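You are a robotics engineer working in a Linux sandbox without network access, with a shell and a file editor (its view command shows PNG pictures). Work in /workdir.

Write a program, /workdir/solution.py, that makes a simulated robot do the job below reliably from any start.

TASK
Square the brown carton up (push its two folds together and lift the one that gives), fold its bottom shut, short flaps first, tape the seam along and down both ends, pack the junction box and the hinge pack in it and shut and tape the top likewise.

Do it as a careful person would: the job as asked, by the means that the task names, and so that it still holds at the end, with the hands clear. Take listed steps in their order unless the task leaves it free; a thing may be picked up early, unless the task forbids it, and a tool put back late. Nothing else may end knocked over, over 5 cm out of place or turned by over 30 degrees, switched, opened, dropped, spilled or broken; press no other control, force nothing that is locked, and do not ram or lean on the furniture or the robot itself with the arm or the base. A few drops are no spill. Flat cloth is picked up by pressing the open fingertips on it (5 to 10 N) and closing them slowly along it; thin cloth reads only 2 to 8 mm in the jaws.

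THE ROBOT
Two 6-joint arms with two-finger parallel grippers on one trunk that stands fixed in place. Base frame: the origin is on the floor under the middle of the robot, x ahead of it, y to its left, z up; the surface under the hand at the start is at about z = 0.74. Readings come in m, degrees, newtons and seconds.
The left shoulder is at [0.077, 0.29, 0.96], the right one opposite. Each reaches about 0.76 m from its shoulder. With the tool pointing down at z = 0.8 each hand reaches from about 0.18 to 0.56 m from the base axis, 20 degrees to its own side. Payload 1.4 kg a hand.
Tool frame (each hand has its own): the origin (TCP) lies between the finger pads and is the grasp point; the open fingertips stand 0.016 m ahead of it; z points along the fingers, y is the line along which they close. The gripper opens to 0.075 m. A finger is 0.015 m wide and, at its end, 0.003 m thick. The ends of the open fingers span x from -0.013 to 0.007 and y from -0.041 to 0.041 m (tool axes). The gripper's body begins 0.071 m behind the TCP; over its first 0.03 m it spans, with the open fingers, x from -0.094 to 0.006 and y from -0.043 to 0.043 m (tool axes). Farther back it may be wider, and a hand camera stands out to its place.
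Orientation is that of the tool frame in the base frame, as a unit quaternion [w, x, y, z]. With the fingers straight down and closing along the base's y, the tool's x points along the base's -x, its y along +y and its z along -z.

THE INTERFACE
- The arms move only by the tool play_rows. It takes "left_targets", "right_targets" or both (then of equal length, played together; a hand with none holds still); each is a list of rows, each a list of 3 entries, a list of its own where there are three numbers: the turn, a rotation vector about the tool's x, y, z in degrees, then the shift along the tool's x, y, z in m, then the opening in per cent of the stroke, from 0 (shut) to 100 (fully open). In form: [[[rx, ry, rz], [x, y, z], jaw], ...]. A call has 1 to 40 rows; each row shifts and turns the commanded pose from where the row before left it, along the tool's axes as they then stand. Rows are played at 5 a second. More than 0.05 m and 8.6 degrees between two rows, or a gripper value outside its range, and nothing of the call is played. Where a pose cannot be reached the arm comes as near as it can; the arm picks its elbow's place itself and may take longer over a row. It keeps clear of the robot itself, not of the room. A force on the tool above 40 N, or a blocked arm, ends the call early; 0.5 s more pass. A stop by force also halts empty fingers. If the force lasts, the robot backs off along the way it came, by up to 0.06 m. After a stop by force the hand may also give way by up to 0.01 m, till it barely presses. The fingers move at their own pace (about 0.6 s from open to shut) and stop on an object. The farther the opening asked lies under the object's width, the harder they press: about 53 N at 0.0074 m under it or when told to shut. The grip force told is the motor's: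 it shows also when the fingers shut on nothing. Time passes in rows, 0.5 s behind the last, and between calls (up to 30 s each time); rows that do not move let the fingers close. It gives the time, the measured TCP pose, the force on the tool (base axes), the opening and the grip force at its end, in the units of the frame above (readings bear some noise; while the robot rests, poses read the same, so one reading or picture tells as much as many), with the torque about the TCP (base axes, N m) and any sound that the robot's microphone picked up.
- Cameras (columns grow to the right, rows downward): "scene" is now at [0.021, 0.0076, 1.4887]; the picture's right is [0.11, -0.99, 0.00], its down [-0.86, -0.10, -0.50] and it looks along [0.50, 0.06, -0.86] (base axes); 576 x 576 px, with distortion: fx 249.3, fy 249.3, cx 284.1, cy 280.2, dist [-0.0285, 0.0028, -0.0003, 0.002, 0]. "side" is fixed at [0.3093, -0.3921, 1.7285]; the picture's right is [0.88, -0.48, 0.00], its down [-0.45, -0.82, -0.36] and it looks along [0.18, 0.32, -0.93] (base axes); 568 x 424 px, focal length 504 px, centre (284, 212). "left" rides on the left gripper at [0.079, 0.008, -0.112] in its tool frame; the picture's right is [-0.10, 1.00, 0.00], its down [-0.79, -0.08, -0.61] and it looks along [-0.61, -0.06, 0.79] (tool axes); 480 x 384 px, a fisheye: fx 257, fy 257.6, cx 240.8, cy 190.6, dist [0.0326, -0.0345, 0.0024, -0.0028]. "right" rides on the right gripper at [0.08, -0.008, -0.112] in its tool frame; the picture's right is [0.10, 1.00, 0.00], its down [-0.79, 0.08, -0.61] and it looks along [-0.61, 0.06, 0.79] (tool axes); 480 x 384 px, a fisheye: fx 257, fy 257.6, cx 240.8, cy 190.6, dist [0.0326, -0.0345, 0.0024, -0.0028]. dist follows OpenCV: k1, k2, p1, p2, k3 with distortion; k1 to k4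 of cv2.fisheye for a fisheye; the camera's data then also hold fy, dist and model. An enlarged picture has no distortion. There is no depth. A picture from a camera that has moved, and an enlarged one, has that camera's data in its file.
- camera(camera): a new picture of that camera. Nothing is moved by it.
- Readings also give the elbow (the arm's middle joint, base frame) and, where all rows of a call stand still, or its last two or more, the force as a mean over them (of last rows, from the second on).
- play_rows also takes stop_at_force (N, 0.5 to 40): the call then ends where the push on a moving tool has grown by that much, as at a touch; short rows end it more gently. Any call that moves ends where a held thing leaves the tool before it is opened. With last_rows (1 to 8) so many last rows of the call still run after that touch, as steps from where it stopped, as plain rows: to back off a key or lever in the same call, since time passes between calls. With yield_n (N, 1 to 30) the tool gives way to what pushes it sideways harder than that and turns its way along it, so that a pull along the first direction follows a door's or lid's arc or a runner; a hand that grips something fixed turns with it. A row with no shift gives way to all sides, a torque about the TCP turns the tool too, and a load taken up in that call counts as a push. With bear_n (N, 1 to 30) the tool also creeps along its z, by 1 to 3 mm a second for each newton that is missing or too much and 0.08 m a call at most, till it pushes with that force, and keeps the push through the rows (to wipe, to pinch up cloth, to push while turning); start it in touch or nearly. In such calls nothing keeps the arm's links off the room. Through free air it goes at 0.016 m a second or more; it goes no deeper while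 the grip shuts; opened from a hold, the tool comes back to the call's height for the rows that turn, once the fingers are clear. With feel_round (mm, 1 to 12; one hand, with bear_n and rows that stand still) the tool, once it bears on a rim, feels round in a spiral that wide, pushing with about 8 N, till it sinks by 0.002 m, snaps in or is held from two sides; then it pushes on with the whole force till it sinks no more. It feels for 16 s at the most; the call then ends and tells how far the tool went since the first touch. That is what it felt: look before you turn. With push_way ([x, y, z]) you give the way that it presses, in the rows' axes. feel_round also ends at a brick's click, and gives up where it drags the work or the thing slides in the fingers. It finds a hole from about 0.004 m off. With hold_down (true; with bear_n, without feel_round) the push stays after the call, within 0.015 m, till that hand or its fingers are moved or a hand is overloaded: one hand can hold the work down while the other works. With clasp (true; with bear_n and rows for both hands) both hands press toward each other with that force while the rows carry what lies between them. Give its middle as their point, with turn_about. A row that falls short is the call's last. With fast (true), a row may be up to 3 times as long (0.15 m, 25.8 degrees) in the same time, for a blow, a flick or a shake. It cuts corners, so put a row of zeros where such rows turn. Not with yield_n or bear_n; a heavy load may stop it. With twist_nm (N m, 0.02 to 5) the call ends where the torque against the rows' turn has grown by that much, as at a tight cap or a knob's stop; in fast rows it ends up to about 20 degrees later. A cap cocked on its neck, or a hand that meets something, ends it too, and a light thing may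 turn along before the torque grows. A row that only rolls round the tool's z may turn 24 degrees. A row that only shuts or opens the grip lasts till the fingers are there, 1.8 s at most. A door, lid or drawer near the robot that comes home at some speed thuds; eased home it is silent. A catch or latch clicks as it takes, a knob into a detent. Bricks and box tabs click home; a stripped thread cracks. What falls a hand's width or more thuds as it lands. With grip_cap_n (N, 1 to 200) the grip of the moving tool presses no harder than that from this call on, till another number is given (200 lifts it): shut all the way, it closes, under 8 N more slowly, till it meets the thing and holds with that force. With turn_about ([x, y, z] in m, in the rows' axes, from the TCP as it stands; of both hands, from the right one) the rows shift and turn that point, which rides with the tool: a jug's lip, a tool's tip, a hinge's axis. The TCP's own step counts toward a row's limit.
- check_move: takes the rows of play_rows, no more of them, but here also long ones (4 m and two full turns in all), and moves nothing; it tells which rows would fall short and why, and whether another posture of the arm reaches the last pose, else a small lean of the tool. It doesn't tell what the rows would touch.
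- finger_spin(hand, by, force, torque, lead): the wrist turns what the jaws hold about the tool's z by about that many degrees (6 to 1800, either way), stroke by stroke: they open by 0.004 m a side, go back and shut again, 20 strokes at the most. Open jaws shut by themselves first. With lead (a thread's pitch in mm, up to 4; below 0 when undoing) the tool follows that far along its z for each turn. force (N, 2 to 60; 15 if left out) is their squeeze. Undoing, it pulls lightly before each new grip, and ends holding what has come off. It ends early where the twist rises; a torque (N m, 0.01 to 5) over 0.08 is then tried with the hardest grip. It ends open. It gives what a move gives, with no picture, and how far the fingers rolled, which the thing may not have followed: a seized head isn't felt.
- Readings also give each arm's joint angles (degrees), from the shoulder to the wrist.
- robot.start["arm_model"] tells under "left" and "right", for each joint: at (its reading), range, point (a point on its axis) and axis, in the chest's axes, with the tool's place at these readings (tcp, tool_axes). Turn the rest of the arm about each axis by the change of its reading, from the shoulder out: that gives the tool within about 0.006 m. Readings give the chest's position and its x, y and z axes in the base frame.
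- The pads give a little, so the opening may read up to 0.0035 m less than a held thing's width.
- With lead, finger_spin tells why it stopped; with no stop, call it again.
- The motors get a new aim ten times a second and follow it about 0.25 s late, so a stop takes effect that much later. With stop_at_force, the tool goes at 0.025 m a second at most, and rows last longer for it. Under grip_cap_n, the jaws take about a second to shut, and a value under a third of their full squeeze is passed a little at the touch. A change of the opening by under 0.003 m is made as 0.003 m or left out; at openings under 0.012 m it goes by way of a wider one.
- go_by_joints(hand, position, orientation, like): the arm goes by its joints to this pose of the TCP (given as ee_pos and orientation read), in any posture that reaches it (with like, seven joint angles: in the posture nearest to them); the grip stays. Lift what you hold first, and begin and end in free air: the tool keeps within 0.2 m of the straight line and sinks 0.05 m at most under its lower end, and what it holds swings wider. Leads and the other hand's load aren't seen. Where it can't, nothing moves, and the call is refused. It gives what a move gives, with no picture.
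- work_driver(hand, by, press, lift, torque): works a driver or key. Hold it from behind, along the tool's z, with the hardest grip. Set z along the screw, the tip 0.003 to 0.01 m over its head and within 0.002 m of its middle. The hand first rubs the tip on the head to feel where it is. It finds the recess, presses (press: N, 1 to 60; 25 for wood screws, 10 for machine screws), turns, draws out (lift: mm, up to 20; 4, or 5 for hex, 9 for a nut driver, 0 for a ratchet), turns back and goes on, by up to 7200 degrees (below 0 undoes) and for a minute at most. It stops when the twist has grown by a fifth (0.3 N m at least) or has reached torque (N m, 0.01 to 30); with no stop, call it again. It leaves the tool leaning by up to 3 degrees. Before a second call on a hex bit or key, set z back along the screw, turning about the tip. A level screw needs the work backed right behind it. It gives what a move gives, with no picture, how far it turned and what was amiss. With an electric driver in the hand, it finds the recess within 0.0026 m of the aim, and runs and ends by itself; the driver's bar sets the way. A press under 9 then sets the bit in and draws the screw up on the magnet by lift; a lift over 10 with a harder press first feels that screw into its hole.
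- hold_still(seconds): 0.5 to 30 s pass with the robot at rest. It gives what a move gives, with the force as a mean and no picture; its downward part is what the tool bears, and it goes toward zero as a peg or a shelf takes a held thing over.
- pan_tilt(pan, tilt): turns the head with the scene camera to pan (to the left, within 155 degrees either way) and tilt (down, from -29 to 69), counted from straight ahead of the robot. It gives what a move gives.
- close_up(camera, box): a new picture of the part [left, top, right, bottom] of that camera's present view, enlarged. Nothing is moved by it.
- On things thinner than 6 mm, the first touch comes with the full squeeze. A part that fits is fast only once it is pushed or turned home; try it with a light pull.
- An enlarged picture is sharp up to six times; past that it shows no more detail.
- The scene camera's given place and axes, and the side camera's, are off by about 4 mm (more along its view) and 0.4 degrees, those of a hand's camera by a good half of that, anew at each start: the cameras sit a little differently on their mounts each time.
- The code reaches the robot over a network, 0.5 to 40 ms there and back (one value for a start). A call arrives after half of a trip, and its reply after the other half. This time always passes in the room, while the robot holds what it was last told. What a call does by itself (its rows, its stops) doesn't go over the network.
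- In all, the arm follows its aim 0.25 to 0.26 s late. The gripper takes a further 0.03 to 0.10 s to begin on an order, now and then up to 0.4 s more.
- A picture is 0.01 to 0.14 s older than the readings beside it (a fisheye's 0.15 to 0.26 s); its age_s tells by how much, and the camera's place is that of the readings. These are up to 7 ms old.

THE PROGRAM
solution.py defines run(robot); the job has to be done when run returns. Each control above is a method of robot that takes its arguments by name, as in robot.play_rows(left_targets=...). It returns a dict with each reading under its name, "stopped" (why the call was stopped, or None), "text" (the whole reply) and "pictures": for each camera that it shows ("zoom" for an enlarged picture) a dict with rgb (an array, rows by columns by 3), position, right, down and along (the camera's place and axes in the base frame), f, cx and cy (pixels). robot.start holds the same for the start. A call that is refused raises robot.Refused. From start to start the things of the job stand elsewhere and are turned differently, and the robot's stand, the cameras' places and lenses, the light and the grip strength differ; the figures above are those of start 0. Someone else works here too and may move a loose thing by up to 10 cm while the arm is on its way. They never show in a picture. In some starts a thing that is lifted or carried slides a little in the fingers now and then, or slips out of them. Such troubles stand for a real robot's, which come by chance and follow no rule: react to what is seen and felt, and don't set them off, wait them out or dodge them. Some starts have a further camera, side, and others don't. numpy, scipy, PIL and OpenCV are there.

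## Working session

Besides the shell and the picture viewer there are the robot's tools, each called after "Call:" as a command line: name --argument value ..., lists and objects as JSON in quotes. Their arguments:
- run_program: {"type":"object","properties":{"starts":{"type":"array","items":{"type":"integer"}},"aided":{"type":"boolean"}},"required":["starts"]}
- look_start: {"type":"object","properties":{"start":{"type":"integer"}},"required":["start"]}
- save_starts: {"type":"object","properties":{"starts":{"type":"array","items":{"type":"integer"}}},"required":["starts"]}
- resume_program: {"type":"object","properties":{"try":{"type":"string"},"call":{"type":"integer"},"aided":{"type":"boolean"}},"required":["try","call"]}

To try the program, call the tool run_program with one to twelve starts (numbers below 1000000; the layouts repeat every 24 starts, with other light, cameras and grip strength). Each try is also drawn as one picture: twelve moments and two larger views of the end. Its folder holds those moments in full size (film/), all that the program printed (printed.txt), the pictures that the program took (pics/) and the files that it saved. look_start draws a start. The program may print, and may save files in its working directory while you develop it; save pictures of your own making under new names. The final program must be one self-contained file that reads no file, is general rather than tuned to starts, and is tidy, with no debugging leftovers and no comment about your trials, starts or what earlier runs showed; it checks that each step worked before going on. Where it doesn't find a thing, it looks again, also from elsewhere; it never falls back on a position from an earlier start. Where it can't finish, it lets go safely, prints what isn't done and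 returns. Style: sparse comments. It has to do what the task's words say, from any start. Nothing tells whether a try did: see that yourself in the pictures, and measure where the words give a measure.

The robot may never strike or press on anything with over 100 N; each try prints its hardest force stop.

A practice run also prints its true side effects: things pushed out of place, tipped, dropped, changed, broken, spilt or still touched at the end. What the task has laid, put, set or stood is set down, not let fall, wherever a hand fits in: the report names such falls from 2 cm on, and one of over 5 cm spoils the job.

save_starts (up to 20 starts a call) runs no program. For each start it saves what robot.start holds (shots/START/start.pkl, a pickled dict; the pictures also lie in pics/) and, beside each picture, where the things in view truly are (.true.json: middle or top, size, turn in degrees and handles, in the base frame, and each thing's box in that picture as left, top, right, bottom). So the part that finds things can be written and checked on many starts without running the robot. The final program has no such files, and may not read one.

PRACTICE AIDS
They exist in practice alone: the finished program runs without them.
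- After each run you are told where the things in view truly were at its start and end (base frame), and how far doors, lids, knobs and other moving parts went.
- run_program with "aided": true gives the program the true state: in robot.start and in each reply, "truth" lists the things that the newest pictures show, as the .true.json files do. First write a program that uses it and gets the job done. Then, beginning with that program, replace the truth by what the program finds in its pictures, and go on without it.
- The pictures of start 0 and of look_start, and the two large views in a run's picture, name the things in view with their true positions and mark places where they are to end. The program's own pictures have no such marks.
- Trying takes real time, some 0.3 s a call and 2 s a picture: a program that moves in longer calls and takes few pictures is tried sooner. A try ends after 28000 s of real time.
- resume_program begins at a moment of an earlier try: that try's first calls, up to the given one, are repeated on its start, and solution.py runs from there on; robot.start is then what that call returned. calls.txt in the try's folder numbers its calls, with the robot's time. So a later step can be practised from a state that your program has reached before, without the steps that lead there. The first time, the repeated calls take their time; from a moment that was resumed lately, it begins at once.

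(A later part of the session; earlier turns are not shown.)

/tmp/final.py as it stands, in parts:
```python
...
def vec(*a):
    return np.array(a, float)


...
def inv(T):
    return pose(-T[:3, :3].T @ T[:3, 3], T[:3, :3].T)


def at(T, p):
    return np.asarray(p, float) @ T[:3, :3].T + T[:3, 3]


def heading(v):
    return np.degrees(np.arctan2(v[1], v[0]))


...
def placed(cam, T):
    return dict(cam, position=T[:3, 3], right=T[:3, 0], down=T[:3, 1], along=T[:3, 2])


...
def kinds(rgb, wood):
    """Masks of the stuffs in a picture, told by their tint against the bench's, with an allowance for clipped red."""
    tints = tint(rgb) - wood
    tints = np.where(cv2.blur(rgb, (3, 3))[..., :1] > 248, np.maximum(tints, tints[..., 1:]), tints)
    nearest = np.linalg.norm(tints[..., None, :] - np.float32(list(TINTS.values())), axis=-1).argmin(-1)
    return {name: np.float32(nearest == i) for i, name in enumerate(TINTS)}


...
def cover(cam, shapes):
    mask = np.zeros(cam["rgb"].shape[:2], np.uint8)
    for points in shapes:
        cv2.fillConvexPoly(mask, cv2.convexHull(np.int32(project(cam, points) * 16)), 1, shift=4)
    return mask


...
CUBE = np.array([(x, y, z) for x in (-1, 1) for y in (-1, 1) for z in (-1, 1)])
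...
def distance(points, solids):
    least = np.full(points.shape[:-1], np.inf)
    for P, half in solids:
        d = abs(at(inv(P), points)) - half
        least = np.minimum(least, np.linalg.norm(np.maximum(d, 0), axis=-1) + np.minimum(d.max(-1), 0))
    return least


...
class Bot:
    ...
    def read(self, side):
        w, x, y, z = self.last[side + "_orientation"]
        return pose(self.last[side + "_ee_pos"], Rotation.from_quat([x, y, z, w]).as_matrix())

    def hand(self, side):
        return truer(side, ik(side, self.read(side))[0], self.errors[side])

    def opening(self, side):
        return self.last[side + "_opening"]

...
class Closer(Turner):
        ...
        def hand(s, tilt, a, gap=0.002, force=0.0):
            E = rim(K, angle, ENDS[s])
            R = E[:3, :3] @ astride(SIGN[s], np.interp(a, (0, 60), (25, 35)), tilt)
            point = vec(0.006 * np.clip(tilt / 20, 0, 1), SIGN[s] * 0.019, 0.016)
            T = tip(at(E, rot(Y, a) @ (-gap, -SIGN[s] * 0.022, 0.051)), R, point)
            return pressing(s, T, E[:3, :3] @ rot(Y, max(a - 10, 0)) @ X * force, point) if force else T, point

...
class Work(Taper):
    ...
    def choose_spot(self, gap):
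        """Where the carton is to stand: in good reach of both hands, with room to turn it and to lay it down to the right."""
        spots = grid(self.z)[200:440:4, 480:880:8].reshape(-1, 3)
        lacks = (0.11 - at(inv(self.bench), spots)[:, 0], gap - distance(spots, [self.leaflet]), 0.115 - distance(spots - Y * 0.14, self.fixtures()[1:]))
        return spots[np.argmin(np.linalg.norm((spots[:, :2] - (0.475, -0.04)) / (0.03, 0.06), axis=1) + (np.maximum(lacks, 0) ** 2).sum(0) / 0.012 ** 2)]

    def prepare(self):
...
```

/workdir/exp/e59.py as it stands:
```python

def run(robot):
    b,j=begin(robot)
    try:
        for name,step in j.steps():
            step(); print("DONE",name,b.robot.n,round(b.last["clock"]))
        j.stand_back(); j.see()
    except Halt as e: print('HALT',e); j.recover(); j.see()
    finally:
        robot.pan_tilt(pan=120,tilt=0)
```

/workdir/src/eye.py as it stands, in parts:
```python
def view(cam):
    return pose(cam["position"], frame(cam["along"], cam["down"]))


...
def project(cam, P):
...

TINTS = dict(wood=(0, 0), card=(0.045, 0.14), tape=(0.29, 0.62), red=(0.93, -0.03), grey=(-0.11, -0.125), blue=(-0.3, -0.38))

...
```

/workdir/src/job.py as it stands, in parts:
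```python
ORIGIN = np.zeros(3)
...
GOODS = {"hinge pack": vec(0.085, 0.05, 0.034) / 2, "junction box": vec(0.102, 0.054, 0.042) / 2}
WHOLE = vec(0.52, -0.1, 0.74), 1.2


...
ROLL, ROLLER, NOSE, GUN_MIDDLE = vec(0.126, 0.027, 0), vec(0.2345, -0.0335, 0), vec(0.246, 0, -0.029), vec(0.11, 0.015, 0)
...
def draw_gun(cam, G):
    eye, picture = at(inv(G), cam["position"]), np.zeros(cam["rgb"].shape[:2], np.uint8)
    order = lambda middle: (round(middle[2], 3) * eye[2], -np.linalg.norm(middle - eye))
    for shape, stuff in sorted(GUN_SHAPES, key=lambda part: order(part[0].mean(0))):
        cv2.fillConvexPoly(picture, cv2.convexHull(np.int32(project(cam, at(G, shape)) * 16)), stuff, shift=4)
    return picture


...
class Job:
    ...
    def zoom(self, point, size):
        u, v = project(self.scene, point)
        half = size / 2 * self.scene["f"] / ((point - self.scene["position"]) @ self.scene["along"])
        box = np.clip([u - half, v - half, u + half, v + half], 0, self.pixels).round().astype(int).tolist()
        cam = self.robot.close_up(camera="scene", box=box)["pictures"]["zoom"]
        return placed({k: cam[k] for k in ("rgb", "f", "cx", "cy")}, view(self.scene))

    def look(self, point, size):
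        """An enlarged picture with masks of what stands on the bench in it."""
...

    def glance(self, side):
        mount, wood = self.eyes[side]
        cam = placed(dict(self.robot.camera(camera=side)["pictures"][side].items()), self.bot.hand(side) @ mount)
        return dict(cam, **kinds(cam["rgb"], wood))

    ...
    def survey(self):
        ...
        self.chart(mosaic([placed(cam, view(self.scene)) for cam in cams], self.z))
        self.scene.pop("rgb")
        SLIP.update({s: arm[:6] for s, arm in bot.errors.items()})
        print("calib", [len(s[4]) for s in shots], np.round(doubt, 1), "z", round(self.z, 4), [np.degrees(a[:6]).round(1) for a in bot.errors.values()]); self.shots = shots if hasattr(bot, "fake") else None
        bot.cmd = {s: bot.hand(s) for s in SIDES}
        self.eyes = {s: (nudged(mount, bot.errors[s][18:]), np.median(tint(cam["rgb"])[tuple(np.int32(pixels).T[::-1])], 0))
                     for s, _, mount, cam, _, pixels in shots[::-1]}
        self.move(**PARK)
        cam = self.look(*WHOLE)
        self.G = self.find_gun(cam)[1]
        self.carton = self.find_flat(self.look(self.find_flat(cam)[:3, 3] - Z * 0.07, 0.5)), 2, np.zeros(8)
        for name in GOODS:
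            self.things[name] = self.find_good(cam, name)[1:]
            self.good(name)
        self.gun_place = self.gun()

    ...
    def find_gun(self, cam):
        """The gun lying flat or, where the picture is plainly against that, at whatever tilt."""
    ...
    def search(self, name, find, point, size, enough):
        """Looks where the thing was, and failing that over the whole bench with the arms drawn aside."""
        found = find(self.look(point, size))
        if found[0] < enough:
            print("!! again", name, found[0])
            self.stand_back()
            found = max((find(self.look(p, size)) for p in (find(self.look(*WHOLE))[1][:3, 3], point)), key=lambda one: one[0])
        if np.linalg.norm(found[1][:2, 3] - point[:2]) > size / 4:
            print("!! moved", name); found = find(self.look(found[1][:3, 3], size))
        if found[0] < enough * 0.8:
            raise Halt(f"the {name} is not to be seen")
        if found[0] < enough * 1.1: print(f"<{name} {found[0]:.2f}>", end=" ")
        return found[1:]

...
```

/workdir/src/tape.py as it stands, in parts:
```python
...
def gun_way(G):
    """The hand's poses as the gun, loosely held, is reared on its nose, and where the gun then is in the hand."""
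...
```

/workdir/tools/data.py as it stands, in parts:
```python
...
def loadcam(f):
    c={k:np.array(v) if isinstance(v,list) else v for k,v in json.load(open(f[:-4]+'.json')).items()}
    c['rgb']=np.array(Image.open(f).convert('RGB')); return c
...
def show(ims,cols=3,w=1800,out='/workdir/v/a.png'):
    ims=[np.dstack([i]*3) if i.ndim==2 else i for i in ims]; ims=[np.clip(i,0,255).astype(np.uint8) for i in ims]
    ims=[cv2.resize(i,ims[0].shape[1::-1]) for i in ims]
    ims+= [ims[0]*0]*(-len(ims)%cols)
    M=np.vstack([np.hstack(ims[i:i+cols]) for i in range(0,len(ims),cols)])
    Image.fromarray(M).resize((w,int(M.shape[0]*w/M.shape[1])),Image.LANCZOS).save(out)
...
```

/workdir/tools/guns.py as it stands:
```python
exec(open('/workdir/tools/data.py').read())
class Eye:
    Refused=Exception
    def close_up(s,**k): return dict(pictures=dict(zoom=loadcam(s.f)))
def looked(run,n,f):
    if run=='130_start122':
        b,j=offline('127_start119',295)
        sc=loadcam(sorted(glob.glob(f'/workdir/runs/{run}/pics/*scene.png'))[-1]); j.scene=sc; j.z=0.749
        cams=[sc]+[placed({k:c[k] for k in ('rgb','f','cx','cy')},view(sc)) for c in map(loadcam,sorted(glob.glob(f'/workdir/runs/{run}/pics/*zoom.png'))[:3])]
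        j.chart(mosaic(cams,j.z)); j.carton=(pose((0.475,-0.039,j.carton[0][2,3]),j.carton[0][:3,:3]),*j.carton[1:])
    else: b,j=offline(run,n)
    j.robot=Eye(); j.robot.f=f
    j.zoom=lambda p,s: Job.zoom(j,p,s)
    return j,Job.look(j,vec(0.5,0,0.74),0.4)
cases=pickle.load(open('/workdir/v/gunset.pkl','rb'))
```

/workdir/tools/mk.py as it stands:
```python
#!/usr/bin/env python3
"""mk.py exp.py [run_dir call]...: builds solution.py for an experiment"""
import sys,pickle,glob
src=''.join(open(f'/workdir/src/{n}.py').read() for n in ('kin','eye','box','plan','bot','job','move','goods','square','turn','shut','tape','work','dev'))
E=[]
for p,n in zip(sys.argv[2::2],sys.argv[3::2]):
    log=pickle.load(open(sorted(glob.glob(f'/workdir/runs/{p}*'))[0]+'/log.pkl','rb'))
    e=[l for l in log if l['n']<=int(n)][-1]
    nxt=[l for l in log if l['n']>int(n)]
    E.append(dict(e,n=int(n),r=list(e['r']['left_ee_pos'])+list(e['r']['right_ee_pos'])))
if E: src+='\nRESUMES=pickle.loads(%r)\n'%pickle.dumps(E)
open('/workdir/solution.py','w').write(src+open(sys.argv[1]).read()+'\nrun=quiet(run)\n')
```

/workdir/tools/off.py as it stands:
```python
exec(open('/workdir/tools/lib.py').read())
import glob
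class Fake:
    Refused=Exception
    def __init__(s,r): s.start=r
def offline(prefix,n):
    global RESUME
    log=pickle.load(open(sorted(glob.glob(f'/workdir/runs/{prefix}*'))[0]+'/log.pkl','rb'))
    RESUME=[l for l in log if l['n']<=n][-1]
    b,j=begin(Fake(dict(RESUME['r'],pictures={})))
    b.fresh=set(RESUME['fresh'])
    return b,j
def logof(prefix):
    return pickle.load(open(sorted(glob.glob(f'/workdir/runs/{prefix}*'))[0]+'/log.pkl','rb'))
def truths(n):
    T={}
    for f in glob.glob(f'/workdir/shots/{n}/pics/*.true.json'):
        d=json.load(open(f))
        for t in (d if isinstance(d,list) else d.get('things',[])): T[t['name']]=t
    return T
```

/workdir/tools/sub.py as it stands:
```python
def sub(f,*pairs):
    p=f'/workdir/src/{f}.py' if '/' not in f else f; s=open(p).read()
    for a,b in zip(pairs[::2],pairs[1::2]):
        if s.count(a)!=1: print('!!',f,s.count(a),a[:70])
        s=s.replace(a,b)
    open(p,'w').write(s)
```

```bash
cd /workdir; python3 - <<'E'
exec(open('tools/data.py').read())
for s in range(96,120):
    run=f'12{6 if s<108 else 7}_start{s}'; log=logof(run); E=[]
    for l in log:
        J=l['job']
        if J and J.get('H') is not None:
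            G=np.array(l['cmd']['right'])@J['H']; E.append((at(inv(J['bench'])@G,GUN_MIDDLE)[0],heading(J['carton'][0][:3,0])))
    J=log[-1]['job']; B=inv(J['bench'])
    print(s%24,'bench yaw',round(heading(J['bench'][:3,0])),'spot',J['spot'][:2].round(2),'site',J['site'][:2].round(2),'edge',at(B,[J['spot'],J['site']])[:,0].round(2),'leaf',distance(np.array([J['spot'],J['site']]),[J['leaflet']]).round(2),'gun home',at(B@J['gun_place'],GUN_MIDDLE)[0].round(2),'min',np.round(min(E),2) if E else None, 'yaws',sorted({round(e[1]) for e in E}))
E
cat src/turn.py | sed -n 1,175p
```

```text
0 bench yaw -8 spot [ 0.48 -0.04] site [ 0.48 -0.04] edge [0.16 0.16] leaf [0.24 0.24] gun home 0.24 min None yaws []
1 bench yaw 14 spot [ 0.48 -0.04] site [ 0.48 -0.04] edge [0.12 0.12] leaf [0.3 0.3] gun home 0.23 min [  -0.02 -100.88] yaws [-108, -104, -102, -101]
2 bench yaw -11 spot [ 0.48 -0.04] site [ 0.48 -0.04] edge [0.17 0.17] leaf [0.23 0.23] gun home 0.23 min [   0.11 -115.51] yaws [-116, -109, -106, -99]
3 bench yaw 0 spot [ 0.48 -0.04] site [ 0.48 -0.04] edge [0.14 0.14] leaf [0.25 0.25] gun home 0.23 min [   0.05 -110.63] yaws [-111, -102, -101]
4 bench yaw 3 spot [ 0.48 -0.04] site [ 0.48 -0.04] edge [0.14 0.14] leaf [0.26 0.26] gun home 0.23 min [   0.04 -101.01] yaws [-108, -101, -100, -98]
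5 bench yaw -9 spot [ 0.48 -0.04] site [ 0.48 -0.04] edge [0.15 0.15] leaf [0.23 0.23] gun home 0.21 min [   0.07 -110.57] yaws [-118, -111, -108, -101]
6 bench yaw -13 spot [ 0.49 -0.05] site [ 0.49 -0.05] edge [0.11 0.11] leaf [0.32 0.32] gun home 0.23 min [   0.03 -107.97] yaws [-115, -108, -104, -99]
7 bench yaw -12 spot [ 0.49 -0.05] site [ 0.49 -0.05] edge [0.11 0.11] leaf [0.28 0.28] gun home 0.24 min [   0.06 -108.63] yaws [-109, -107]
8 bench yaw 14 spot [0.46 0.01] site [0.46 0.01] edge [0.2 0.2] leaf [0.24 0.24] gun home 0.25 min [   0.05 -104.9 ] yaws [-111, -109, -105, -104]
9 bench yaw -1 spot [ 0.48 -0.04] site [ 0.48 -0.04] edge [0.17 0.17] leaf [0.2 0.2] gun home 0.25 min [   0.07 -107.94] yaws [-108, -105, -104]
10 bench yaw 6 spot [ 0.48 -0.04] site [ 0.48 -0.04] edge [0.16 0.16] leaf [0.26 0.26] gun home 0.23 min [   0.02 -117.98] yaws [-118, -110, -108, -99]
11 bench yaw -9 spot [ 0.48 -0.04] site [ 0.48 -0.04] edge [0.21 0.21] leaf [0.19 0.19] gun home 0.23 min [   0.14 -116.17] yaws [-116, -111, -110, -106, -104]
12 bench yaw -11 spot [ 0.48 -0.05] site [ 0.48 -0.05] edge [0.11 0.11] leaf [0.29 0.29] gun home 0.24 min [   0.02 -107.47] yaws [-115, -107, -106, -99]
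13 bench yaw 0 spot [ 0.48 -0.04] site [ 0.48 -0.04] edge [0.16 0.16] leaf [0.24 0.24] gun home 0.24 min [   0.03 -117.1 ] yaws [-117, -109, -107, -104]
14 bench yaw 5 spot [ 0.44 -0.06] site [ 0.47 -0.04] edge [0.17 0.2 ] leaf [0.19 0.15] gun home 0.23 min [   0.05 -113.5 ] yaws [-115, -114, -106, -105]
15 bench yaw -8 spot [ 0.48 -0.04] site [ 0.48 -0.04] edge [0.17 0.17] leaf [0.29 0.29] gun home 0.21 min [   0.1  -113.61] yaws [-114, -108, -106, -102]
16 bench yaw -7 spot [ 0.52 -0.06] site [ 0.52 -0.06] edge [0.11 0.11] leaf [0.31 0.31] gun home 0.21 min [   0.01 -109.67] yaws [-110, -109, -107, -102]
17 bench yaw -1 spot [ 0.42 -0.06] site [ 0.45 -0.05] edge [0.14 0.17] leaf [0.19 0.15] gun home 0.24 min [   0.06 -109.67] yaws [-110, -109]
18 bench yaw -8 spot [ 0.39 -0.02] site [ 0.43 -0.03] edge [0.19 0.22] leaf [0.19 0.15] gun home 0.21 min None yaws []
19 bench yaw 5 spot [ 0.48 -0.04] site [ 0.48 -0.04] edge [0.23 0.23] leaf [0.19 0.19] gun home 0.21 min [   0.11 -112.86] yaws [-113, -108, -107, -105]
20 bench yaw -14 spot [ 0.48 -0.04] site [ 0.48 -0.04] edge [0.12 0.12] leaf [0.31 0.31] gun home 0.24 min [   0.04 -117.27] yaws [-117, -107, -104, -100]
21 bench yaw 1 spot [ 0.45 -0.03] site [ 0.48 -0.04] edge [0.19 0.22] leaf [0.19 0.16] gun home 0.25 min [   0.09 -113.44] yaws [-114, -113, -106, -104]
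22 bench yaw -14 spot [ 0.48 -0.04] site [ 0.48 -0.04] edge [0.17 0.17] leaf [0.25 0.25] gun home 0.24 min [   0.11 -112.01] yaws [-114, -112, -108, -107]
23 bench yaw -14 spot [ 0.48 -0.04] site [ 0.48 -0.04] edge [0.16 0.16] leaf [0.21 0.21] gun home 0.22 min [   0.13 -102.14] yaws [-102, -96]


CORNERED = -133


def cornering(side, middle, yaw, gap, force=0.0):
    """The open hand astride the corner on its side of the shut, standing carton."""
    C = pose(middle, rot(Z, wrap(yaw + 90, 180) - 90 + 180 * (side == "left")))
    inward = heading(C[:3, 0]) - 135
    off = np.clip(wrap(-SIGN[side] * 65 - inward), -16, 16)
    p = at(C, (LONG / 2 + BOARD, SHORT / 2 + BOARD, HEIGHT - 0.028)) + rot(Z, inward - off) @ X * 0.0375 - rot(Z, inward) @ X * (gap + 0.004)
    return pressing(side, tip(p, down(inward + off, 52)), rot(Z, inward - 10) @ X * force) if force else tip(p, down(inward + off, 52))


class Turner(Squarer):
    """Stands the carton up, turns it and lays it down."""

    drag = 1.0

    def tip_up(self, K, angle, flaps, spot, yaws):
        """Tips the lying carton up by the upper flap of one end and stands it at a spot."""
        bot, i = self.bot, 6 if K[2, 2] > 0 else 4
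        if flaps[i] < -5:
            flaps = bent(flaps, {i: self.find_flap(self.latest, K, angle, flaps, i, range(-45, 1, 3))}); print("flap", flaps[i])
        shape = boards(angle, flaps)
        facing = heading(-K[:3, 1])
        foot = pose((*at(K, -Y * (HEIGHT if flaps[0] > 45 else CREASES[0] + FLAP))[:2], self.z), rot(Z, facing))
        carton = lambda F, tilt: F @ pose(R=rot(Y, tilt)) @ inv(foot) @ K
        options = [(s, g, k) for s in (-0.05, -0.025, 0, 0.025, 0.05) for g in range(-45, 50, 15) for k in (1, -1)]
        grips = np.array([shape[4 + i][0] @ pose((s, FLAP / 2 - 0.032, 0), frame(rot(Z, g) @ -Y, k * Z)) for s, g, k in options])

        def hands(F, tilt, out=0.0):
            T = carton(F, np.clip(tilt, 30, 62)) @ grips
            T[:, :, 3] = (carton(F, tilt) @ pose(shape[4 + i][0][:3, 1] * out) @ grips)[:, :, 3]
            return T @ pose(-TIP)

        best = -np.inf,
        for yaw in yaws:
            goal = pose(spot, rot(Z, facing + wrap(yaw + 90 - facing, 180))) @ pose(-X * (SHORT / 2 + BOARD))
            for side in SIDES:
                score = np.min([ease(side, hands(F, tilt, out), self.around(carton(F, tilt), angle, flaps, but=i), 0.04)
                                for F, tilt, out in ((foot, 0, 0.06), (foot, 0, 0), (foot, 30, 0), (goal, 62, 0), (goal, 90, 0), (goal, 90, 0.05))], 0)
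                score = np.minimum(score, 1) - [abs(s) * 4 + abs(g) / 200 + abs(yaw - yaws[0]) / 100 for s, g, _ in options]
                if score.max() > best[0]:
                    best = score.max(), side, score.argmax(), goal
        score, side, n, goal = best; print("stand", round(score, 2), side, options[n], heading(goal[:3, 0]).round())
        hand = lambda *state: hands(*state)[n]
        self.travel(self.around(K, angle, flaps), {side: 85}, **{**REST, side: hand(foot, 0, 0.06)})
        self.carton = carton(goal, 90), angle, bent(flaps, {i: 0})
        bot.go(side, hand(foot, 0), speed=0.06); st("in", side)
        bot.play(**{side: [hand(foot, tilt) for tilt in range(3, 31, 3)]}, jaws={side: 66}); st("raised", side)
        bot.grip(side, 0, grip_cap_n=45); st("pinch", side)
        if bot.opening(side) < 0.001:
            raise Stopped("the flap is not in the hand")
        bot.go(side, hand(shifted(foot, Z * 0.025), 30), hand(shifted(goal, Z * 0.025), 62), speed=0.08, spin=25); st("over", side)
        bot.go(side, hand(goal, 62), speed=0.04); st("down", side)
        bot.grip(side, 30); st("loose", side)
        bot.play(**{side: [hand(goal, tilt) for tilt in range(64, 91, 2)]}, jaws={side: 45}); st("stood", side)
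        bot.go(side, hand(goal, 90, 0.05), jaw=60, speed=0.06); st("free", side)
        self.rest()

    def stroke(self, K, angle, flaps, by):
        """Turns the shut carton on the spot with a fingertip on each of two opposite walls."""
        bot, sense = self.bot, np.sign(by)
        yaw = heading(K[:3, 0])
        first = -90 - 14 * sense + wrap(yaw + 90 + 14 * sense, 90)
        by = sense * min(abs(by), 48 - sense * (first + 90))
        out, along = (LONG / 2 + BOARD, 0.04) if abs(wrap(first - yaw, 180)) < 45 else (SHORT / 2 + BOARD, 0.055)
        turns = np.linspace(0, by, 3 + int(abs(by) / 5))
        paths = {}
        for s in SIDES:
            walls = [pose(K[:3, 3], rot(Z, first + t + 180 * (s == "left"))) for t in turns]
            point = lambda n, gap: at(walls[n], (out + gap, sense * along, HEIGHT - 0.025))
            R, _ = attitude(s, [(point(n, 0.004), self.around(pose(K[:3, 3], rot(Z, turns[n]) @ K[:3, :3]), angle, flaps)) for n in (0, len(turns) // 2, -1)], like=down(-SIGN[s] * 75, 55)); _ < 0.4 and print("!! att", s, round(_, 2))
            paths[s] = [pressing(s, touch(point(n, gap), walls[n][:3, 0], R), -walls[n][:3, 0] * (0 if gap else self.drag))
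                        for n, gap in [(0, 0.022)] + [(n, 0) for n in range(len(turns))] + [(-1, 0.022)]]
        self.travel(self.around(K, angle, flaps), dict.fromkeys(SIDES, 0), **{s: p[0] for s, p in paths.items()}); st("ready", *SIDES)
        bot.play(**{s: bot.line(s, p[1], speed=0.05) + p[2:-1] + p[-2:-1] + bot.line(s, p[-1], start=p[-2]) for s, p in paths.items()}); st(f"turned {yaw + by:.0f}", *SIDES)
        self.carton = nudged(K, vec(0, 0, 0, 0, 0, np.radians(by) * 0.8)), angle, flaps
        return by

    def centre(self, K, angle, flaps, spot, by):
        """Takes the shut carton's left and right corner between the open fingers and slides it to a spot."""
        bot, yaw = self.bot, heading(K[:3, 0])
        shift = np.r_[spot[:2] - K[:2, 3], 0]
        steps = np.linspace(0, 1, 3 + int(max(abs(by) / 4, np.linalg.norm(shift) / 0.01)))
        way = [(0, 0.055, 0)] + [(t, 0, 1 + self.drag) for t in steps] + [(1, 0.065, 0)]
        paths = {s: [cornering(s, K[:3, 3] + t * shift, yaw + t * by, gap, force) for t, gap, force in way] for s in SIDES}
        self.travel(self.around(K, angle, flaps), dict.fromkeys(SIDES, 100), **{s: p[0] for s, p in paths.items()}); st("ready", *SIDES)
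        bot.play(**{s: bot.line(s, p[1], speed=0.06) for s, p in paths.items()}); st("clamped", *SIDES)
        bot.play(**{s: p[2:-1] for s, p in paths.items()}, rest=1); st("moved", *SIDES)
        bot.play(**{s: bot.line(s, p[-1], speed=0.08) for s, p in paths.items()}); st(f"centred {yaw + by:.0f} {spot}", *SIDES)
        self.carton = nudged(K, vec(*shift, 0, 0, np.radians(by))), angle, flaps

    def turn(self, spot, by, slack=1.0):
        """Turns the standing carton, and slides it back to the spot while its corners stand right for that."""
        K, angle, flaps = self.carton
        for n in tries(16, "the carton does not turn"):
            yaw, tried, loose = heading(K[:3, 0]), 0, slack + n // 10
            away = np.linalg.norm((spot[:2] - K[:2, 3]) / (0.025, 0.045)) > loose or K[0, 3] < min(spot[0], 0.435) - 0.012 * loose
            turned, slant = abs(by) < 7 * loose, wrap(yaw - CORNERED, 180)
            if turned and not away:
                return
            due = away and -21 < slant < 35
            with self.guarded():
                if due and (abs(slant) < 8 or min(ik(s, cornering(s, K[:3, 3], yaw, gap))[1] for s in SIDES for gap in (0, 0.055)) > -2):
                    tried = np.clip(slant + by, -17, 25) - slant
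                    self.centre(K, angle, flaps, spot, tried)
                else:
                    tried = self.stroke(K, angle, flaps, -slant if turned or due else by)
            K, angle, flaps = self.see()
            by -= tried + wrap(heading(K[:3, 0]) - yaw - tried, 180)

    def topple(self, K, angle, flaps):
        """Lays the upside-down carton on its side: the left hand tips it, the right one stops its foot and then lets it down."""
        bot = self.bot
        tall, wide = HEIGHT + CREASES[0] + FLAP, SHORT + 2 * BOARD
        foot = pose((*K[:2, 3], self.z), rot(Z, -90 + wrap(heading(K[:3, 0]), 180))) @ pose(X * wide / 2)
        tilted = lambda a: foot @ pose(R=rot(Y, a))
        solids = lambda a: self.around(tilted(a) @ inv(foot) @ K, angle, flaps)
        spots = dict(push=(vec(-wide, 0, tall - 0.025), -X), stop=(vec(0, 0, 0.006), X), catch=(vec(-0.095, 0, tall), Z))
        place = lambda name, a, gap: at(tilted(a), spots[name][0] + spots[name][1] * gap)
        L, _ = attitude("left", [(place("push", a, 0.004), solids(a)) for a in (0, 45)], like=down(-70, 55))
        R, _ = attitude("right", [(place("stop", 0, 0.004), solids(20))], like=down(70, 58) @ rot(Z, -90))
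        level = np.array([rot(tilted(68)[:3, 2], spin) @ down(heading(-foot[:3, 0]), lean) for spin in (0, -15, 15, -30, 30, -45, 45) for lean in (45, 35, 25)])
        C, _ = attitude("right", [(place("catch", a, 0.01), solids(a)) for a in (40, 75)], 0.05, like=level[0], among=level); print("catch", round(_, 2))
        finger = lambda name, a, gap=0.0: touch(place(name, a, gap), tilted(a)[:3, :3] @ spots[name][1], dict(push=L, stop=R, catch=C)[name])
        self.travel(solids(0), dict.fromkeys(SIDES, 0), left=finger("push", 0, 0.025), right=shifted(finger("stop", 0, 0.025), Z * 0.02))
        bot.play(left=bot.line("left", finger("push", 0, 0.008), speed=0.05), right=bot.line("right", finger("stop", 0, 0.015), finger("stop", 0, 0.004), speed=0.05)); st("ready", *SIDES)
        self.carton = tilted(90) @ inv(foot) @ K, angle, flaps
        bot.play(left=[finger("push", a) for a in range(0, 23, 2)]); st("tilted", *SIDES)
        out = shifted(finger("stop", 0, 0.11), Z * 0.04)
        bot.go("right", out)
        bot.go("right", shifted(out, Z * 0.19), shifted(finger("catch", 60), Z * 0.05), finger("catch", 42, 0.008), jaw=66); st("catch", *SIDES)
        bot.play(left=[finger("push", a) for a in range(24, 45, 2)]); st("tipped", *SIDES)
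        for r in (range(42, 60, 3), range(60, 76, 3)):
            bot.play(left=bot.line("left", finger("push", 44, 0.04)), right=[finger("catch", a) for a in r]); st("down", *SIDES)
        bot.go("right", shifted(finger("catch", 75), foot[:3, 0] * 0.08 + Z * 0.01)); st("free", *SIDES)
        self.rest()

    def turn_to(self, spot, yaw, slack=1.0):
        self.turn(spot, wrap(yaw - heading(self.carton[0][:3, 0]), 180), slack)

    def upright(self):
        return self.carton[0][2, 1] > 0.7

    def stand(self, spot, yaws):
        """Stands the lying carton up, with the end on top that counted as its bottom."""
        self.carton = upended(*self.carton)
        for _ in tries(4, "the carton does not stand up"):
            lying = self.carton
            with self.guarded():
                self.tip_up(*lying, spot, yaws)
            self.see(self.carton, lying)
            if self.upright():
                return

    def lay_down(self):
        for _ in tries(4, "the carton does not lie down"):
            self.turn_to(self.spot + Y * 0.05, -177)
            standing = self.carton
            with self.guarded():
                self.topple(*standing)
            self.see(self.carton, standing)
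            if not self.upright():
                return
```

```bash
cd /workdir; python3 - <<'E'
exec(open('tools/data.py').read())
for run in ('134_start21','134_start6','126_start105'):
    log=logof(run); print(run); k=0
    for l in log:
        J=l['job']
        if J and 'G' in J and J['G'][2,2]<-0.9 and l['jaw']['right']==0 and 0.015<l['r']['right_opening'] and (l['n']<450 or l['n']>525 or run!='134_start21') and k<16:
            k+=1; b,j=offline(run,l['n']); g=l['truth']['red tape gun']; T=b.hand('right'); H=gun_way(J['G'])[1]
            print(l['n'],'o',round(b.opening('right')*1000,1),'g',round(l['r']['right_finger_force']),'z',round(T[2,3]-j.z,3),'handle',(at(inv(T),g['handles'][0])*1000).round(),'centre',(at(inv(T),g['centre'])*1000).round(),g['tilt'],'want',(at(H,[ORIGIN,(0.0933,0.0173,0)])*1000).round().ravel(),'' if 'red tape gun' in l['fresh'] else 'stale')
E
```

```text
134_start21
403 o 22.1 g 12 z 0.021 handle [16. -4.  6.] centre [102.  14.  42.] 176 want [ 8.  0. 17. 70. 17. 87.] 
404 o 22.1 g 11 z 0.037 handle [15. -5.  8.] centre [97. 13. 54.] 178 want [ 8.  0. 17. 70. 17. 87.] 
405 o 22.1 g 6 z 0.091 handle [12. -5. 13.] centre [83. 12. 76.] 166 want [ 8.  0. 17. 70. 17. 87.] 
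406 o 22.1 g 15 z 0.132 handle [10. -4. 17.] centre [70. 12. 88.] 156 want [ 8.  0. 17. 70. 17. 87.] 
408 o 21.8 g 20 z 0.132 handle [10. -5. 17.] centre [70. 13. 89.] 156 want [ 8.  0. 17. 70. 17. 87.] 
409 o 21.8 g 20 z 0.03 handle [17. -5. 10.] centre [99. 13. 55.] 179 want [ 8.  0. 17. 70. 17. 87.] 
424 o 22.1 g 13 z 0.024 handle [14. -4.  7.] centre [99. 15. 44.] 176 want [ 8. -0. 17. 70. 17. 87.] 
425 o 22.1 g 13 z 0.039 handle [12. -4. 11.] centre [94. 13. 56.] 178 want [ 8. -0. 17. 70. 17. 87.] 
426 o 22.1 g 6 z 0.093 handle [ 9. -5. 16.] centre [79. 13. 77.] 166 want [ 8. -0. 17. 70. 17. 87.] 
427 o 22.1 g 14 z 0.134 handle [ 8. -5. 18.] centre [68. 13. 90.] 156 want [ 8. -0. 17. 70. 17. 87.] 
429 o 21.8 g 19 z 0.135 handle [ 8. -5. 18.] centre [67. 13. 89.] 156 want [ 8. -0. 17. 70. 17. 87.] 
430 o 21.8 g 20 z 0.032 handle [14. -4. 12.] centre [97. 12. 56.] 179 want [ 8. -0. 17. 70. 17. 87.] 
445 o 22.1 g 14 z 0.022 handle [11. -3.  5.] centre [97. 15. 41.] 176 want [ 8. -0. 17. 70. 17. 87.] 
446 o 22.1 g 13 z 0.038 handle [10. -4.  7.] centre [91. 13. 53.] 178 want [ 8. -0. 17. 70. 17. 87.] 
447 o 22.1 g 6 z 0.093 handle [ 7. -5. 11.] centre [76. 13. 74.] 165 want [ 8. -0. 17. 70. 17. 87.] 
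448 o 22.1 g 14 z 0.135 handle [ 6. -5. 14.] centre [64. 12. 86.] 155 want [ 8. -0. 17. 70. 17. 87.] 
134_start6
289 o 21.8 g 54 z 0.018 handle [-32.  -3. -11.] centre [ 62.  14. -12.] 175 want [ 8.  0. 17. 68. 18. 88.] 
290 o 21.8 g 54 z 0.042 handle [-33.  -3. -10.] centre [ 61.  13. -10.] 175 want [ 8.  0. 17. 68. 18. 88.] 
291 o 21.8 g 53 z 0.048 handle [-39.  -5. -10.] centre [ 55.  13. -10.] 179 want [ 8.  0. 17. 68. 18. 88.] 
292 o 22.0 g 23 z 0.047 handle [-36.  -4. -15.] centre [57. 14. -3.] 173 want [ 8.  0. 17. 68. 18. 88.] 
293 o 21.8 g 22 z 0.027 handle [-37.  -4. -13.] centre [ 55.  14. -11.] 178 want [ 8.  0. 17. 68. 18. 88.] 
303 o 21.8 g 16 z 0.021 handle [13. -3. -2.] centre [98. 16. 35.] 176 want [ 8.  0. 17. 69. 17. 87.] 
304 o 22.0 g 16 z 0.039 handle [10. -3.  1.] centre [91. 14. 48.] 178 want [ 8.  0. 17. 69. 17. 87.] 
305 o 22.1 g 6 z 0.092 handle [ 8. -4.  4.] centre [77. 14. 67.] 165 want [ 8.  0. 17. 69. 17. 87.] 
306 o 22.0 g 10 z 0.134 handle [ 6. -4.  6.] centre [64. 14. 80.] 155 want [ 8.  0. 17. 69. 17. 87.] 
308 o 21.8 g 53 z 0.135 handle [ 6. -4.  7.] centre [64. 14. 81.] 155 want [ 8.  0. 17. 69. 17. 87.] 
309 o 21.8 g 52 z 0.16 handle [ 6. -5.  7.] centre [63. 14. 82.] 154 want [ 8.  0. 17. 69. 17. 87.] 
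310 o 21.8 g 53 z 0.24 handle [ 2. -3. 11.] centre [54. 14. 89.] 51 want [ 8.  0. 17. 69. 17. 87.] 
311 o 21.8 g 53 z 0.216 handle [ 3. -3. 11.] centre [54. 14. 89.] 50 want [ 8.  0. 17. 69. 17. 87.] 
312 o 21.8 g 22 z 0.215 handle [ 2. -3. 10.] centre [54. 16. 88.] 50 want [ 8.  0. 17. 69. 17. 87.] 
313 o 21.8 g 22 z 0.04 handle [-13.  -1.  11.] centre [-95.  16.  55.] 0 want [ 8.  0. 17. 69. 17. 87.] 
354 o 22.1 g 14 z 0.022 handle [14. -2.  1.] centre [100.  16.  37.] 176 want [ 8.  0. 17. 70. 17. 87.] 
126_start105
281 o 21.9 g 53 z 0.018 handle [ 27.   2. -11.] centre [-64. -16.  13.] 175 want [ 7.  0. 17. 63. 17. 92.] 
282 o 21.9 g 52 z 0.043 handle [ 28.   3. -10.] centre [-62. -16.  13.] 176 want [ 7.  0. 17. 63. 17. 92.] 
283 o 21.9 g 53 z 0.043 handle [ 25.   4. -10.] centre [-65. -13.  15.] 176 want [ 7.  0. 17. 63. 17. 92.] 
284 o 21.9 g 21 z 0.04 handle [ 22.   5. -14.] centre [-63. -13.  24.] 175 want [ 7.  0. 17. 63. 17. 92.] 
285 o 21.9 g 22 z 0.024 handle [ 23.   5. -13.] centre [-65. -12.  19.] 178 want [ 7.  0. 17. 63. 17. 92.] 
295 o 21.9 g 14 z 0.025 handle [ 6. -5.  6.] centre [91. 13. 43.] 176 want [ 7.  0. 17. 63. 17. 92.] 
296 o 22.0 g 14 z 0.042 handle [ 5. -4.  9.] centre [86. 14. 55.] 177 want [ 7.  0. 17. 63. 17. 92.] 
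297 o 22.2 g 7 z 0.094 handle [ 1. -4. 13.] centre [71. 13. 75.] 165 want [ 7.  0. 17. 63. 17. 92.] 
298 o 22.0 g 15 z 0.135 handle [-1. -4. 15.] centre [60. 14. 87.] 156 want [ 7.  0. 17. 63. 17. 92.] 
300 o 21.9 g 51 z 0.135 handle [-0. -4. 15.] centre [60. 13. 87.] 156 want [ 7.  0. 17. 63. 17. 92.] 
301 o 21.9 g 51 z 0.162 handle [-2. -3. 16.] centre [59. 14. 88.] 156 want [ 7.  0. 17. 63. 17. 92.] 
302 o 21.9 g 51 z 0.24 handle [ 8. -3. 10.] centre [67. 14. 82.] 56 want [ 7.  0. 17. 63. 17. 92.] 
303 o 21.9 g 51 z 0.231 handle [ 8. -3. 10.] centre [74. 14. 76.] 59 want [ 7.  0. 17. 63. 17. 92.] 
304 o 21.9 g 22 z 0.23 handle [ 7. -3. 10.] centre [73. 14. 76.] 59 want [ 7.  0. 17. 63. 17. 92.] 
305 o 21.9 g 22 z 0.036 handle [-12.  -0.  14.] centre [-90.  17.  63.] 1 want [ 7.  0. 17. 63. 17. 92.] 
```

```bash
cd /workdir; python3 - <<'E'
exec(open('tools/data.py').read())
def camof(run,n,side='right'):
    calls=[l.split() for l in open(f'/workdir/runs/{run}/calls.txt')]
    fs=sorted([f for f in glob.glob(f'/workdir/runs/{run}/pics/*.png') if 'zoom' not in f and not f.split('/')[-1].startswith('000')],key=lambda f:int(f.split('/')[-1].split('_')[0]))
    return fs[sum(1 for c in calls if int(c[0])<=n and c[3]=='camera')-1]
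ims=[]
for run,n in (('134_start21',407),('134_start21',491),('134_start6',307),('126_start105',299),('134_start21',191),('134_start6',209)):
    b,j=offline(run,n); H=gun_way(j.G)[1]; f=camof(run,n); mount,wood=j.eyes['right']
    cam=placed(loadcam(f),b.hand('right')@mount); red=kinds(cam['rgb'],wood)['red']; im=cam['rgb'].copy()
    for x,c in ((0.035,(0,255,0)),(0.012,(0,255,255))):
        m=cover(cam,[at(b.hand('right')@H,CUBE*(0.012,0.005,0.01)+X*x)]); print(run,n,x,round(cv2.mean(red,m)[0],2),end='; ')
        im[cv2.morphologyEx(m,cv2.MORPH_GRADIENT,np.ones((2,2)))>0]=c
    ims.append(im); print()
show(ims,3,1400)
E
```

```text
134_start21 407 0.035 0.0; 134_start21 407 0.012 0.01; 
134_start21 491 0.035 0.45; 134_start21 491 0.012 0.57; 
134_start6 307 0.035 1.0; 134_start6 307 0.012 1.0; 
126_start105 299 0.035 1.0; 126_start105 299 0.012 1.0; 
134_start21 191 0.035 0.91; 134_start21 191 0.012 1.0; 
134_start6 209 0.035 0.99; 134_start6 209 0.012 1.0; 
```

View /workdir/v/a.png

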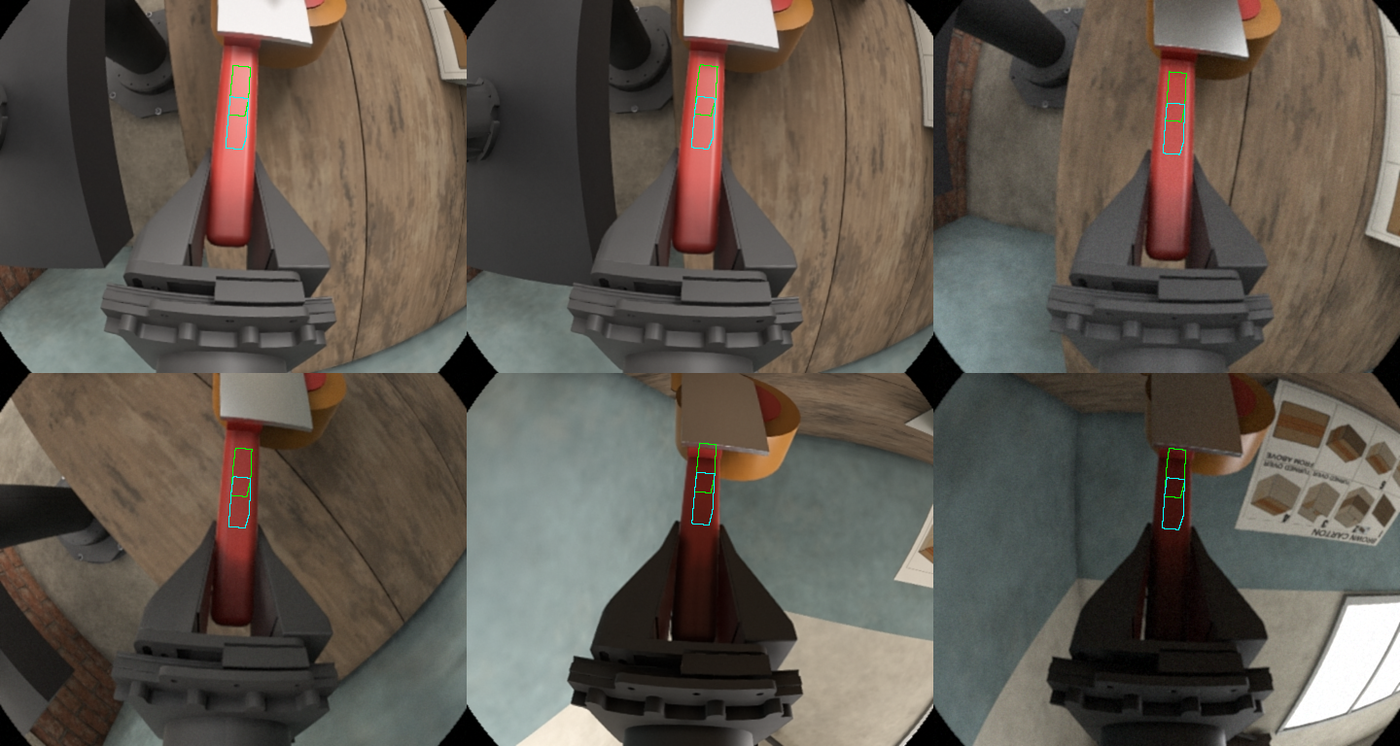

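```bash
cd /workdir; sed -i 's/red=(0.93, -0.03)/red=(0.62, -0.14)/' src/eye.py; grep -n '"red"' src/*.py | cut -c1-60 | tr '\n' ';'; python3 - <<'E'
__name__='x'
exec(open('/workdir/tools/guns.py').read())
def camof(run,n,side='right'):
    calls=[l.split() for l in open(f'/workdir/runs/{run}/calls.txt')]
    fs=sorted([f for f in glob.glob(f'/workdir/runs/{run}/pics/*.png') if 'zoom' not in f and not f.split('/')[-1].startswith('000')],key=lambda f:int(f.split('/')[-1].split('_')[0]))
    return fs[sum(1 for c in calls if int(c[0])<=n and c[3]=='camera')-1]
for run,n in (('134_start21',407),('134_start21',428),('134_start21',449),('134_start21',491),('134_start21',191),('134_start6',209)):
    b,j=offline(run,n); H=gun_way(j.G)[1]; f=camof(run,n); mount,wood=j.eyes['right']
    cam=placed(loadcam(f),b.hand('right')@mount); red=kinds(cam['rgb'],wood)['red']
    print(round(cv2.mean(red,cover(cam,[at(b.hand('right')@H,CUBE*(0.012,0.005,0.01)+X*0.035)]))[0],2),end=' ')
print()
for s in range(96,120):
    run=f'12{6 if s<108 else 7}_start{s}'; log=logof(run); n=[l['n'] for l in log if l['job'] and 'gun_place' in l['job']][0]
    zs=sorted(glob.glob(f'runs/{run}/pics/*zoom.png')); out=[]
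    b,j=offline(run,n); G0=j.gun_place
    near=[f for f in zs[4:12] if np.linalg.norm(project(placed({k:loadcam(f)[k] for k in ('f','cx','cy')},view(j.scene)),at(G0,X*0.06))-288)<60][0]
    for f in (zs[3],near):
        j,cam=looked(run,n,f); v,G=Job.find_gun(j,cam); red=kinds(cam['rgb'],j.wood)['red']
        out.append(f"{v:.2f} {abs(at(G-G0,[ORIGIN,NOSE])).max()*1000:.0f}mm {int((red*(cv2.dilate(draw_gun(cam,G),np.ones((9,9)))==0)).sum())}/{int(red.sum())}")
    print(s,' , '.join(out),end=' | ' if s%2==0 else '\n')
E
```

```text
src/job.py:169:        stuff = np.uint8(seen["red"] + 2 * se;src/job.py:180:            return np.r_[seek(cam, lambda x: ;src/job.py:183:        if share(x) < 0.78 and seen["red"].su;src/tape.py:37:        _, x = climb(lambda x: covered(cam, [;src/tape.py:39:        if cv2.mean(cam["red"], cover(cam, [a;src/tape.py:47:        share = cv2.mean(cam["red"], cover(ca;src/tape.py:172:        aside = max(np.arange(-0.02, 0.021, ;0.71 0.91 0.96 1.0 0.93 1.0 
96 0.87 1mm 0/1710 , 0.92 1mm 0/11691 | 97 0.84 2mm 0/1477 , 0.92 0mm 0/11927
98 0.86 2mm 0/2224 , 0.90 1mm 3/14291 | 99 0.84 1mm 0/1539 , 0.91 0mm 0/11736
100 0.87 1mm 0/1573 , 0.92 1mm 0/11602 | 101 0.87 1mm 0/2119 , 0.90 1mm 3/13985
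102 0.88 1mm 0/2026 , 0.92 1mm 0/13255 | 103 0.87 1mm 0/1625 , 0.93 0mm 0/13383
104 0.83 1mm 0/1744 , 0.89 1mm 0/13072 | 105 0.84 2mm 0/1862 , 0.90 0mm 0/13362
106 0.84 1mm 0/1699 , 0.90 0mm 0/12796 | 107 0.91 0mm 0/2195 , 0.93 0mm 0/13253
108 0.86 1mm 0/1863 , 0.91 0mm 0/13250 | 109 0.87 2mm 0/1743 , 0.92 0mm 0/12809
110 0.84 1mm 0/1925 , 0.91 1mm 0/13717 | 111 0.85 1mm 0/2067 , 0.90 0mm 0/13419
112 0.84 2mm 0/1833 , 0.90 2mm 0/13523 | 113 0.86 2mm 0/2054 , 0.91 2mm 0/14171
114 0.84 1mm 0/2521 , 0.88 1mm 7/14280 | 115 0.86 2mm 0/2083 , 0.92 1mm 0/14252
116 0.87 1mm 0/1984 , 0.91 0mm 0/12969 | 117 0.86 1mm 0/1709 , 0.92 0mm 0/11861
118 0.84 0mm 0/2203 , 0.88 0mm 5/13815 | 119 0.83 174mm 0/658 , 0.84 3mm 0/14302
```

```bash
cd /workdir; python3 - <<'E'
__name__='x'
exec(open('/workdir/tools/guns.py').read())
run='127_start119'; log=logof(run); n=[l['n'] for l in log if l['job'] and 'gun_place' in l['job']][0]
zs=sorted(glob.glob(f'runs/{run}/pics/*zoom.png')); ims=[]
for f in zs[3:4]+zs[7:9]:
    j,cam=looked(run,n,f); v,G=Job.find_gun(j,cam); print(v,G[:3,3],Rotation.from_matrix(G[:3,:3]).as_euler('ZYX',True).round())
    im=cam['rgb'].copy(); im[cv2.morphologyEx(draw_gun(cam,G),cv2.MORPH_GRADIENT,np.ones((2,2)))>0]=(0,255,255); ims.append(im)
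show(ims,3,1500)
E
```

```text
0.829757785467128 [ 0.3344 -0.5387  0.9047] [-78.  40. -61.]
0.8442385746061594 [ 0.2759 -0.6793  0.774 ] [9. 0. 0.]
0.0 [ 0.922 -0.104  0.774] [79.  0.  0.]
```

View /workdir/v/a.png

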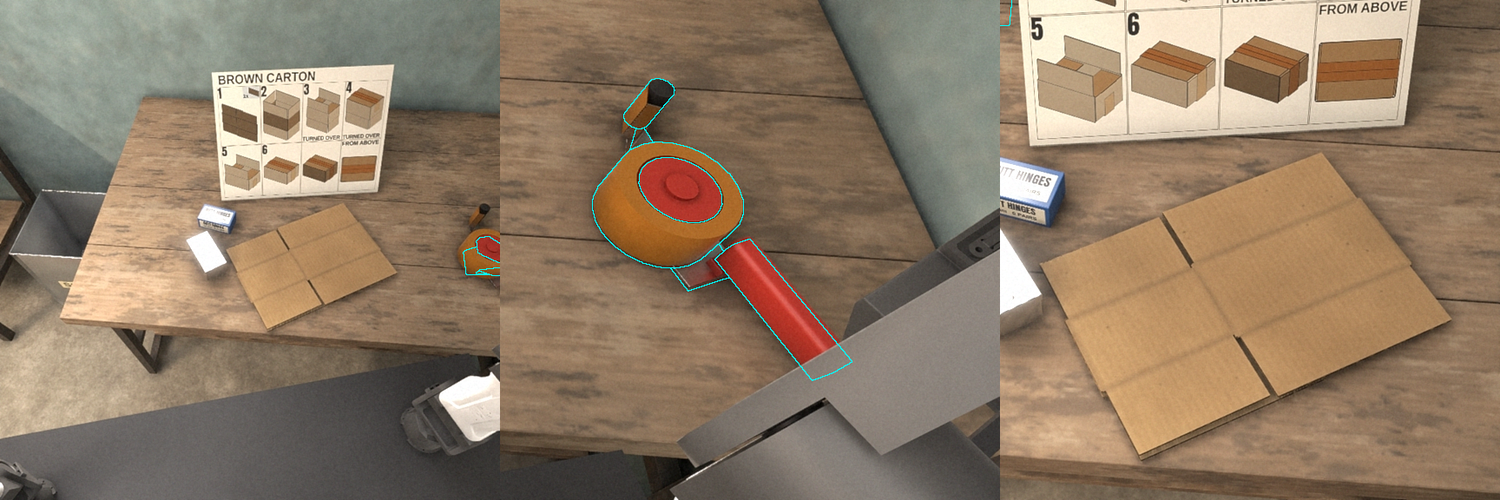

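```bash
cd /workdir; python3 - <<'E'
exec(open('tools/sub.py').read())
sub('/workdir/src/job.py','''        cam = self.look(*WHOLE)
        self.G = self.find_gun(cam)[1]
''','''        self.G = self.find_gun(self.overview(-0.6))[1]
        cam = self.overview(-0.1)
''','find(self.look(*WHOLE))','find(self.overview(point[1]))','''WHOLE = vec(0.52, -0.1, 0.74), 1.2
''','','''    def glance(self, side):''','''    def overview(self, y):
        return self.look(vec(0.52, y / 2 - 0.05, self.z), 1.2)

    def glance(self, side):''')
sub('/workdir/src/work.py','''        return spots[np.argmin(np.linalg.norm((spots[:, :2] - (0.475, -0.04)) / (0.03, 0.06), axis=1) + (np.maximum(lacks, 0) ** 2).sum(0) / 0.012 ** 2)]
''','''        inward = np.clip(0.12 - at(inv(self.bench), (0.42, -0.27, 0))[0], 0, 0.025)  # keeps the gun over the bench, too
        strain = np.linalg.norm((spots[:, :2] - (0.475 + inward, -0.04)) / (0.03, 0.06), axis=1)
        return spots[np.argmin(strain + (np.maximum(lacks, 0) ** 2).sum(0) / 0.012 ** 2)]
''')
E
grep -n WHOLE src/*.py; python3 tools/final.py /tmp/f.py; python3 tools/mk.py exp/e59.py
```

```text
src/goods.py:107:            score, P, _ = self.find_good(self.look(*WHOLE), name); print("signs", inside(self.things[name][0]), round(score, 2), inside(P))
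once WHOLE
1934 lines; (120, 149) (140, 56) (160, 15) (180, 3) semicolons []
```

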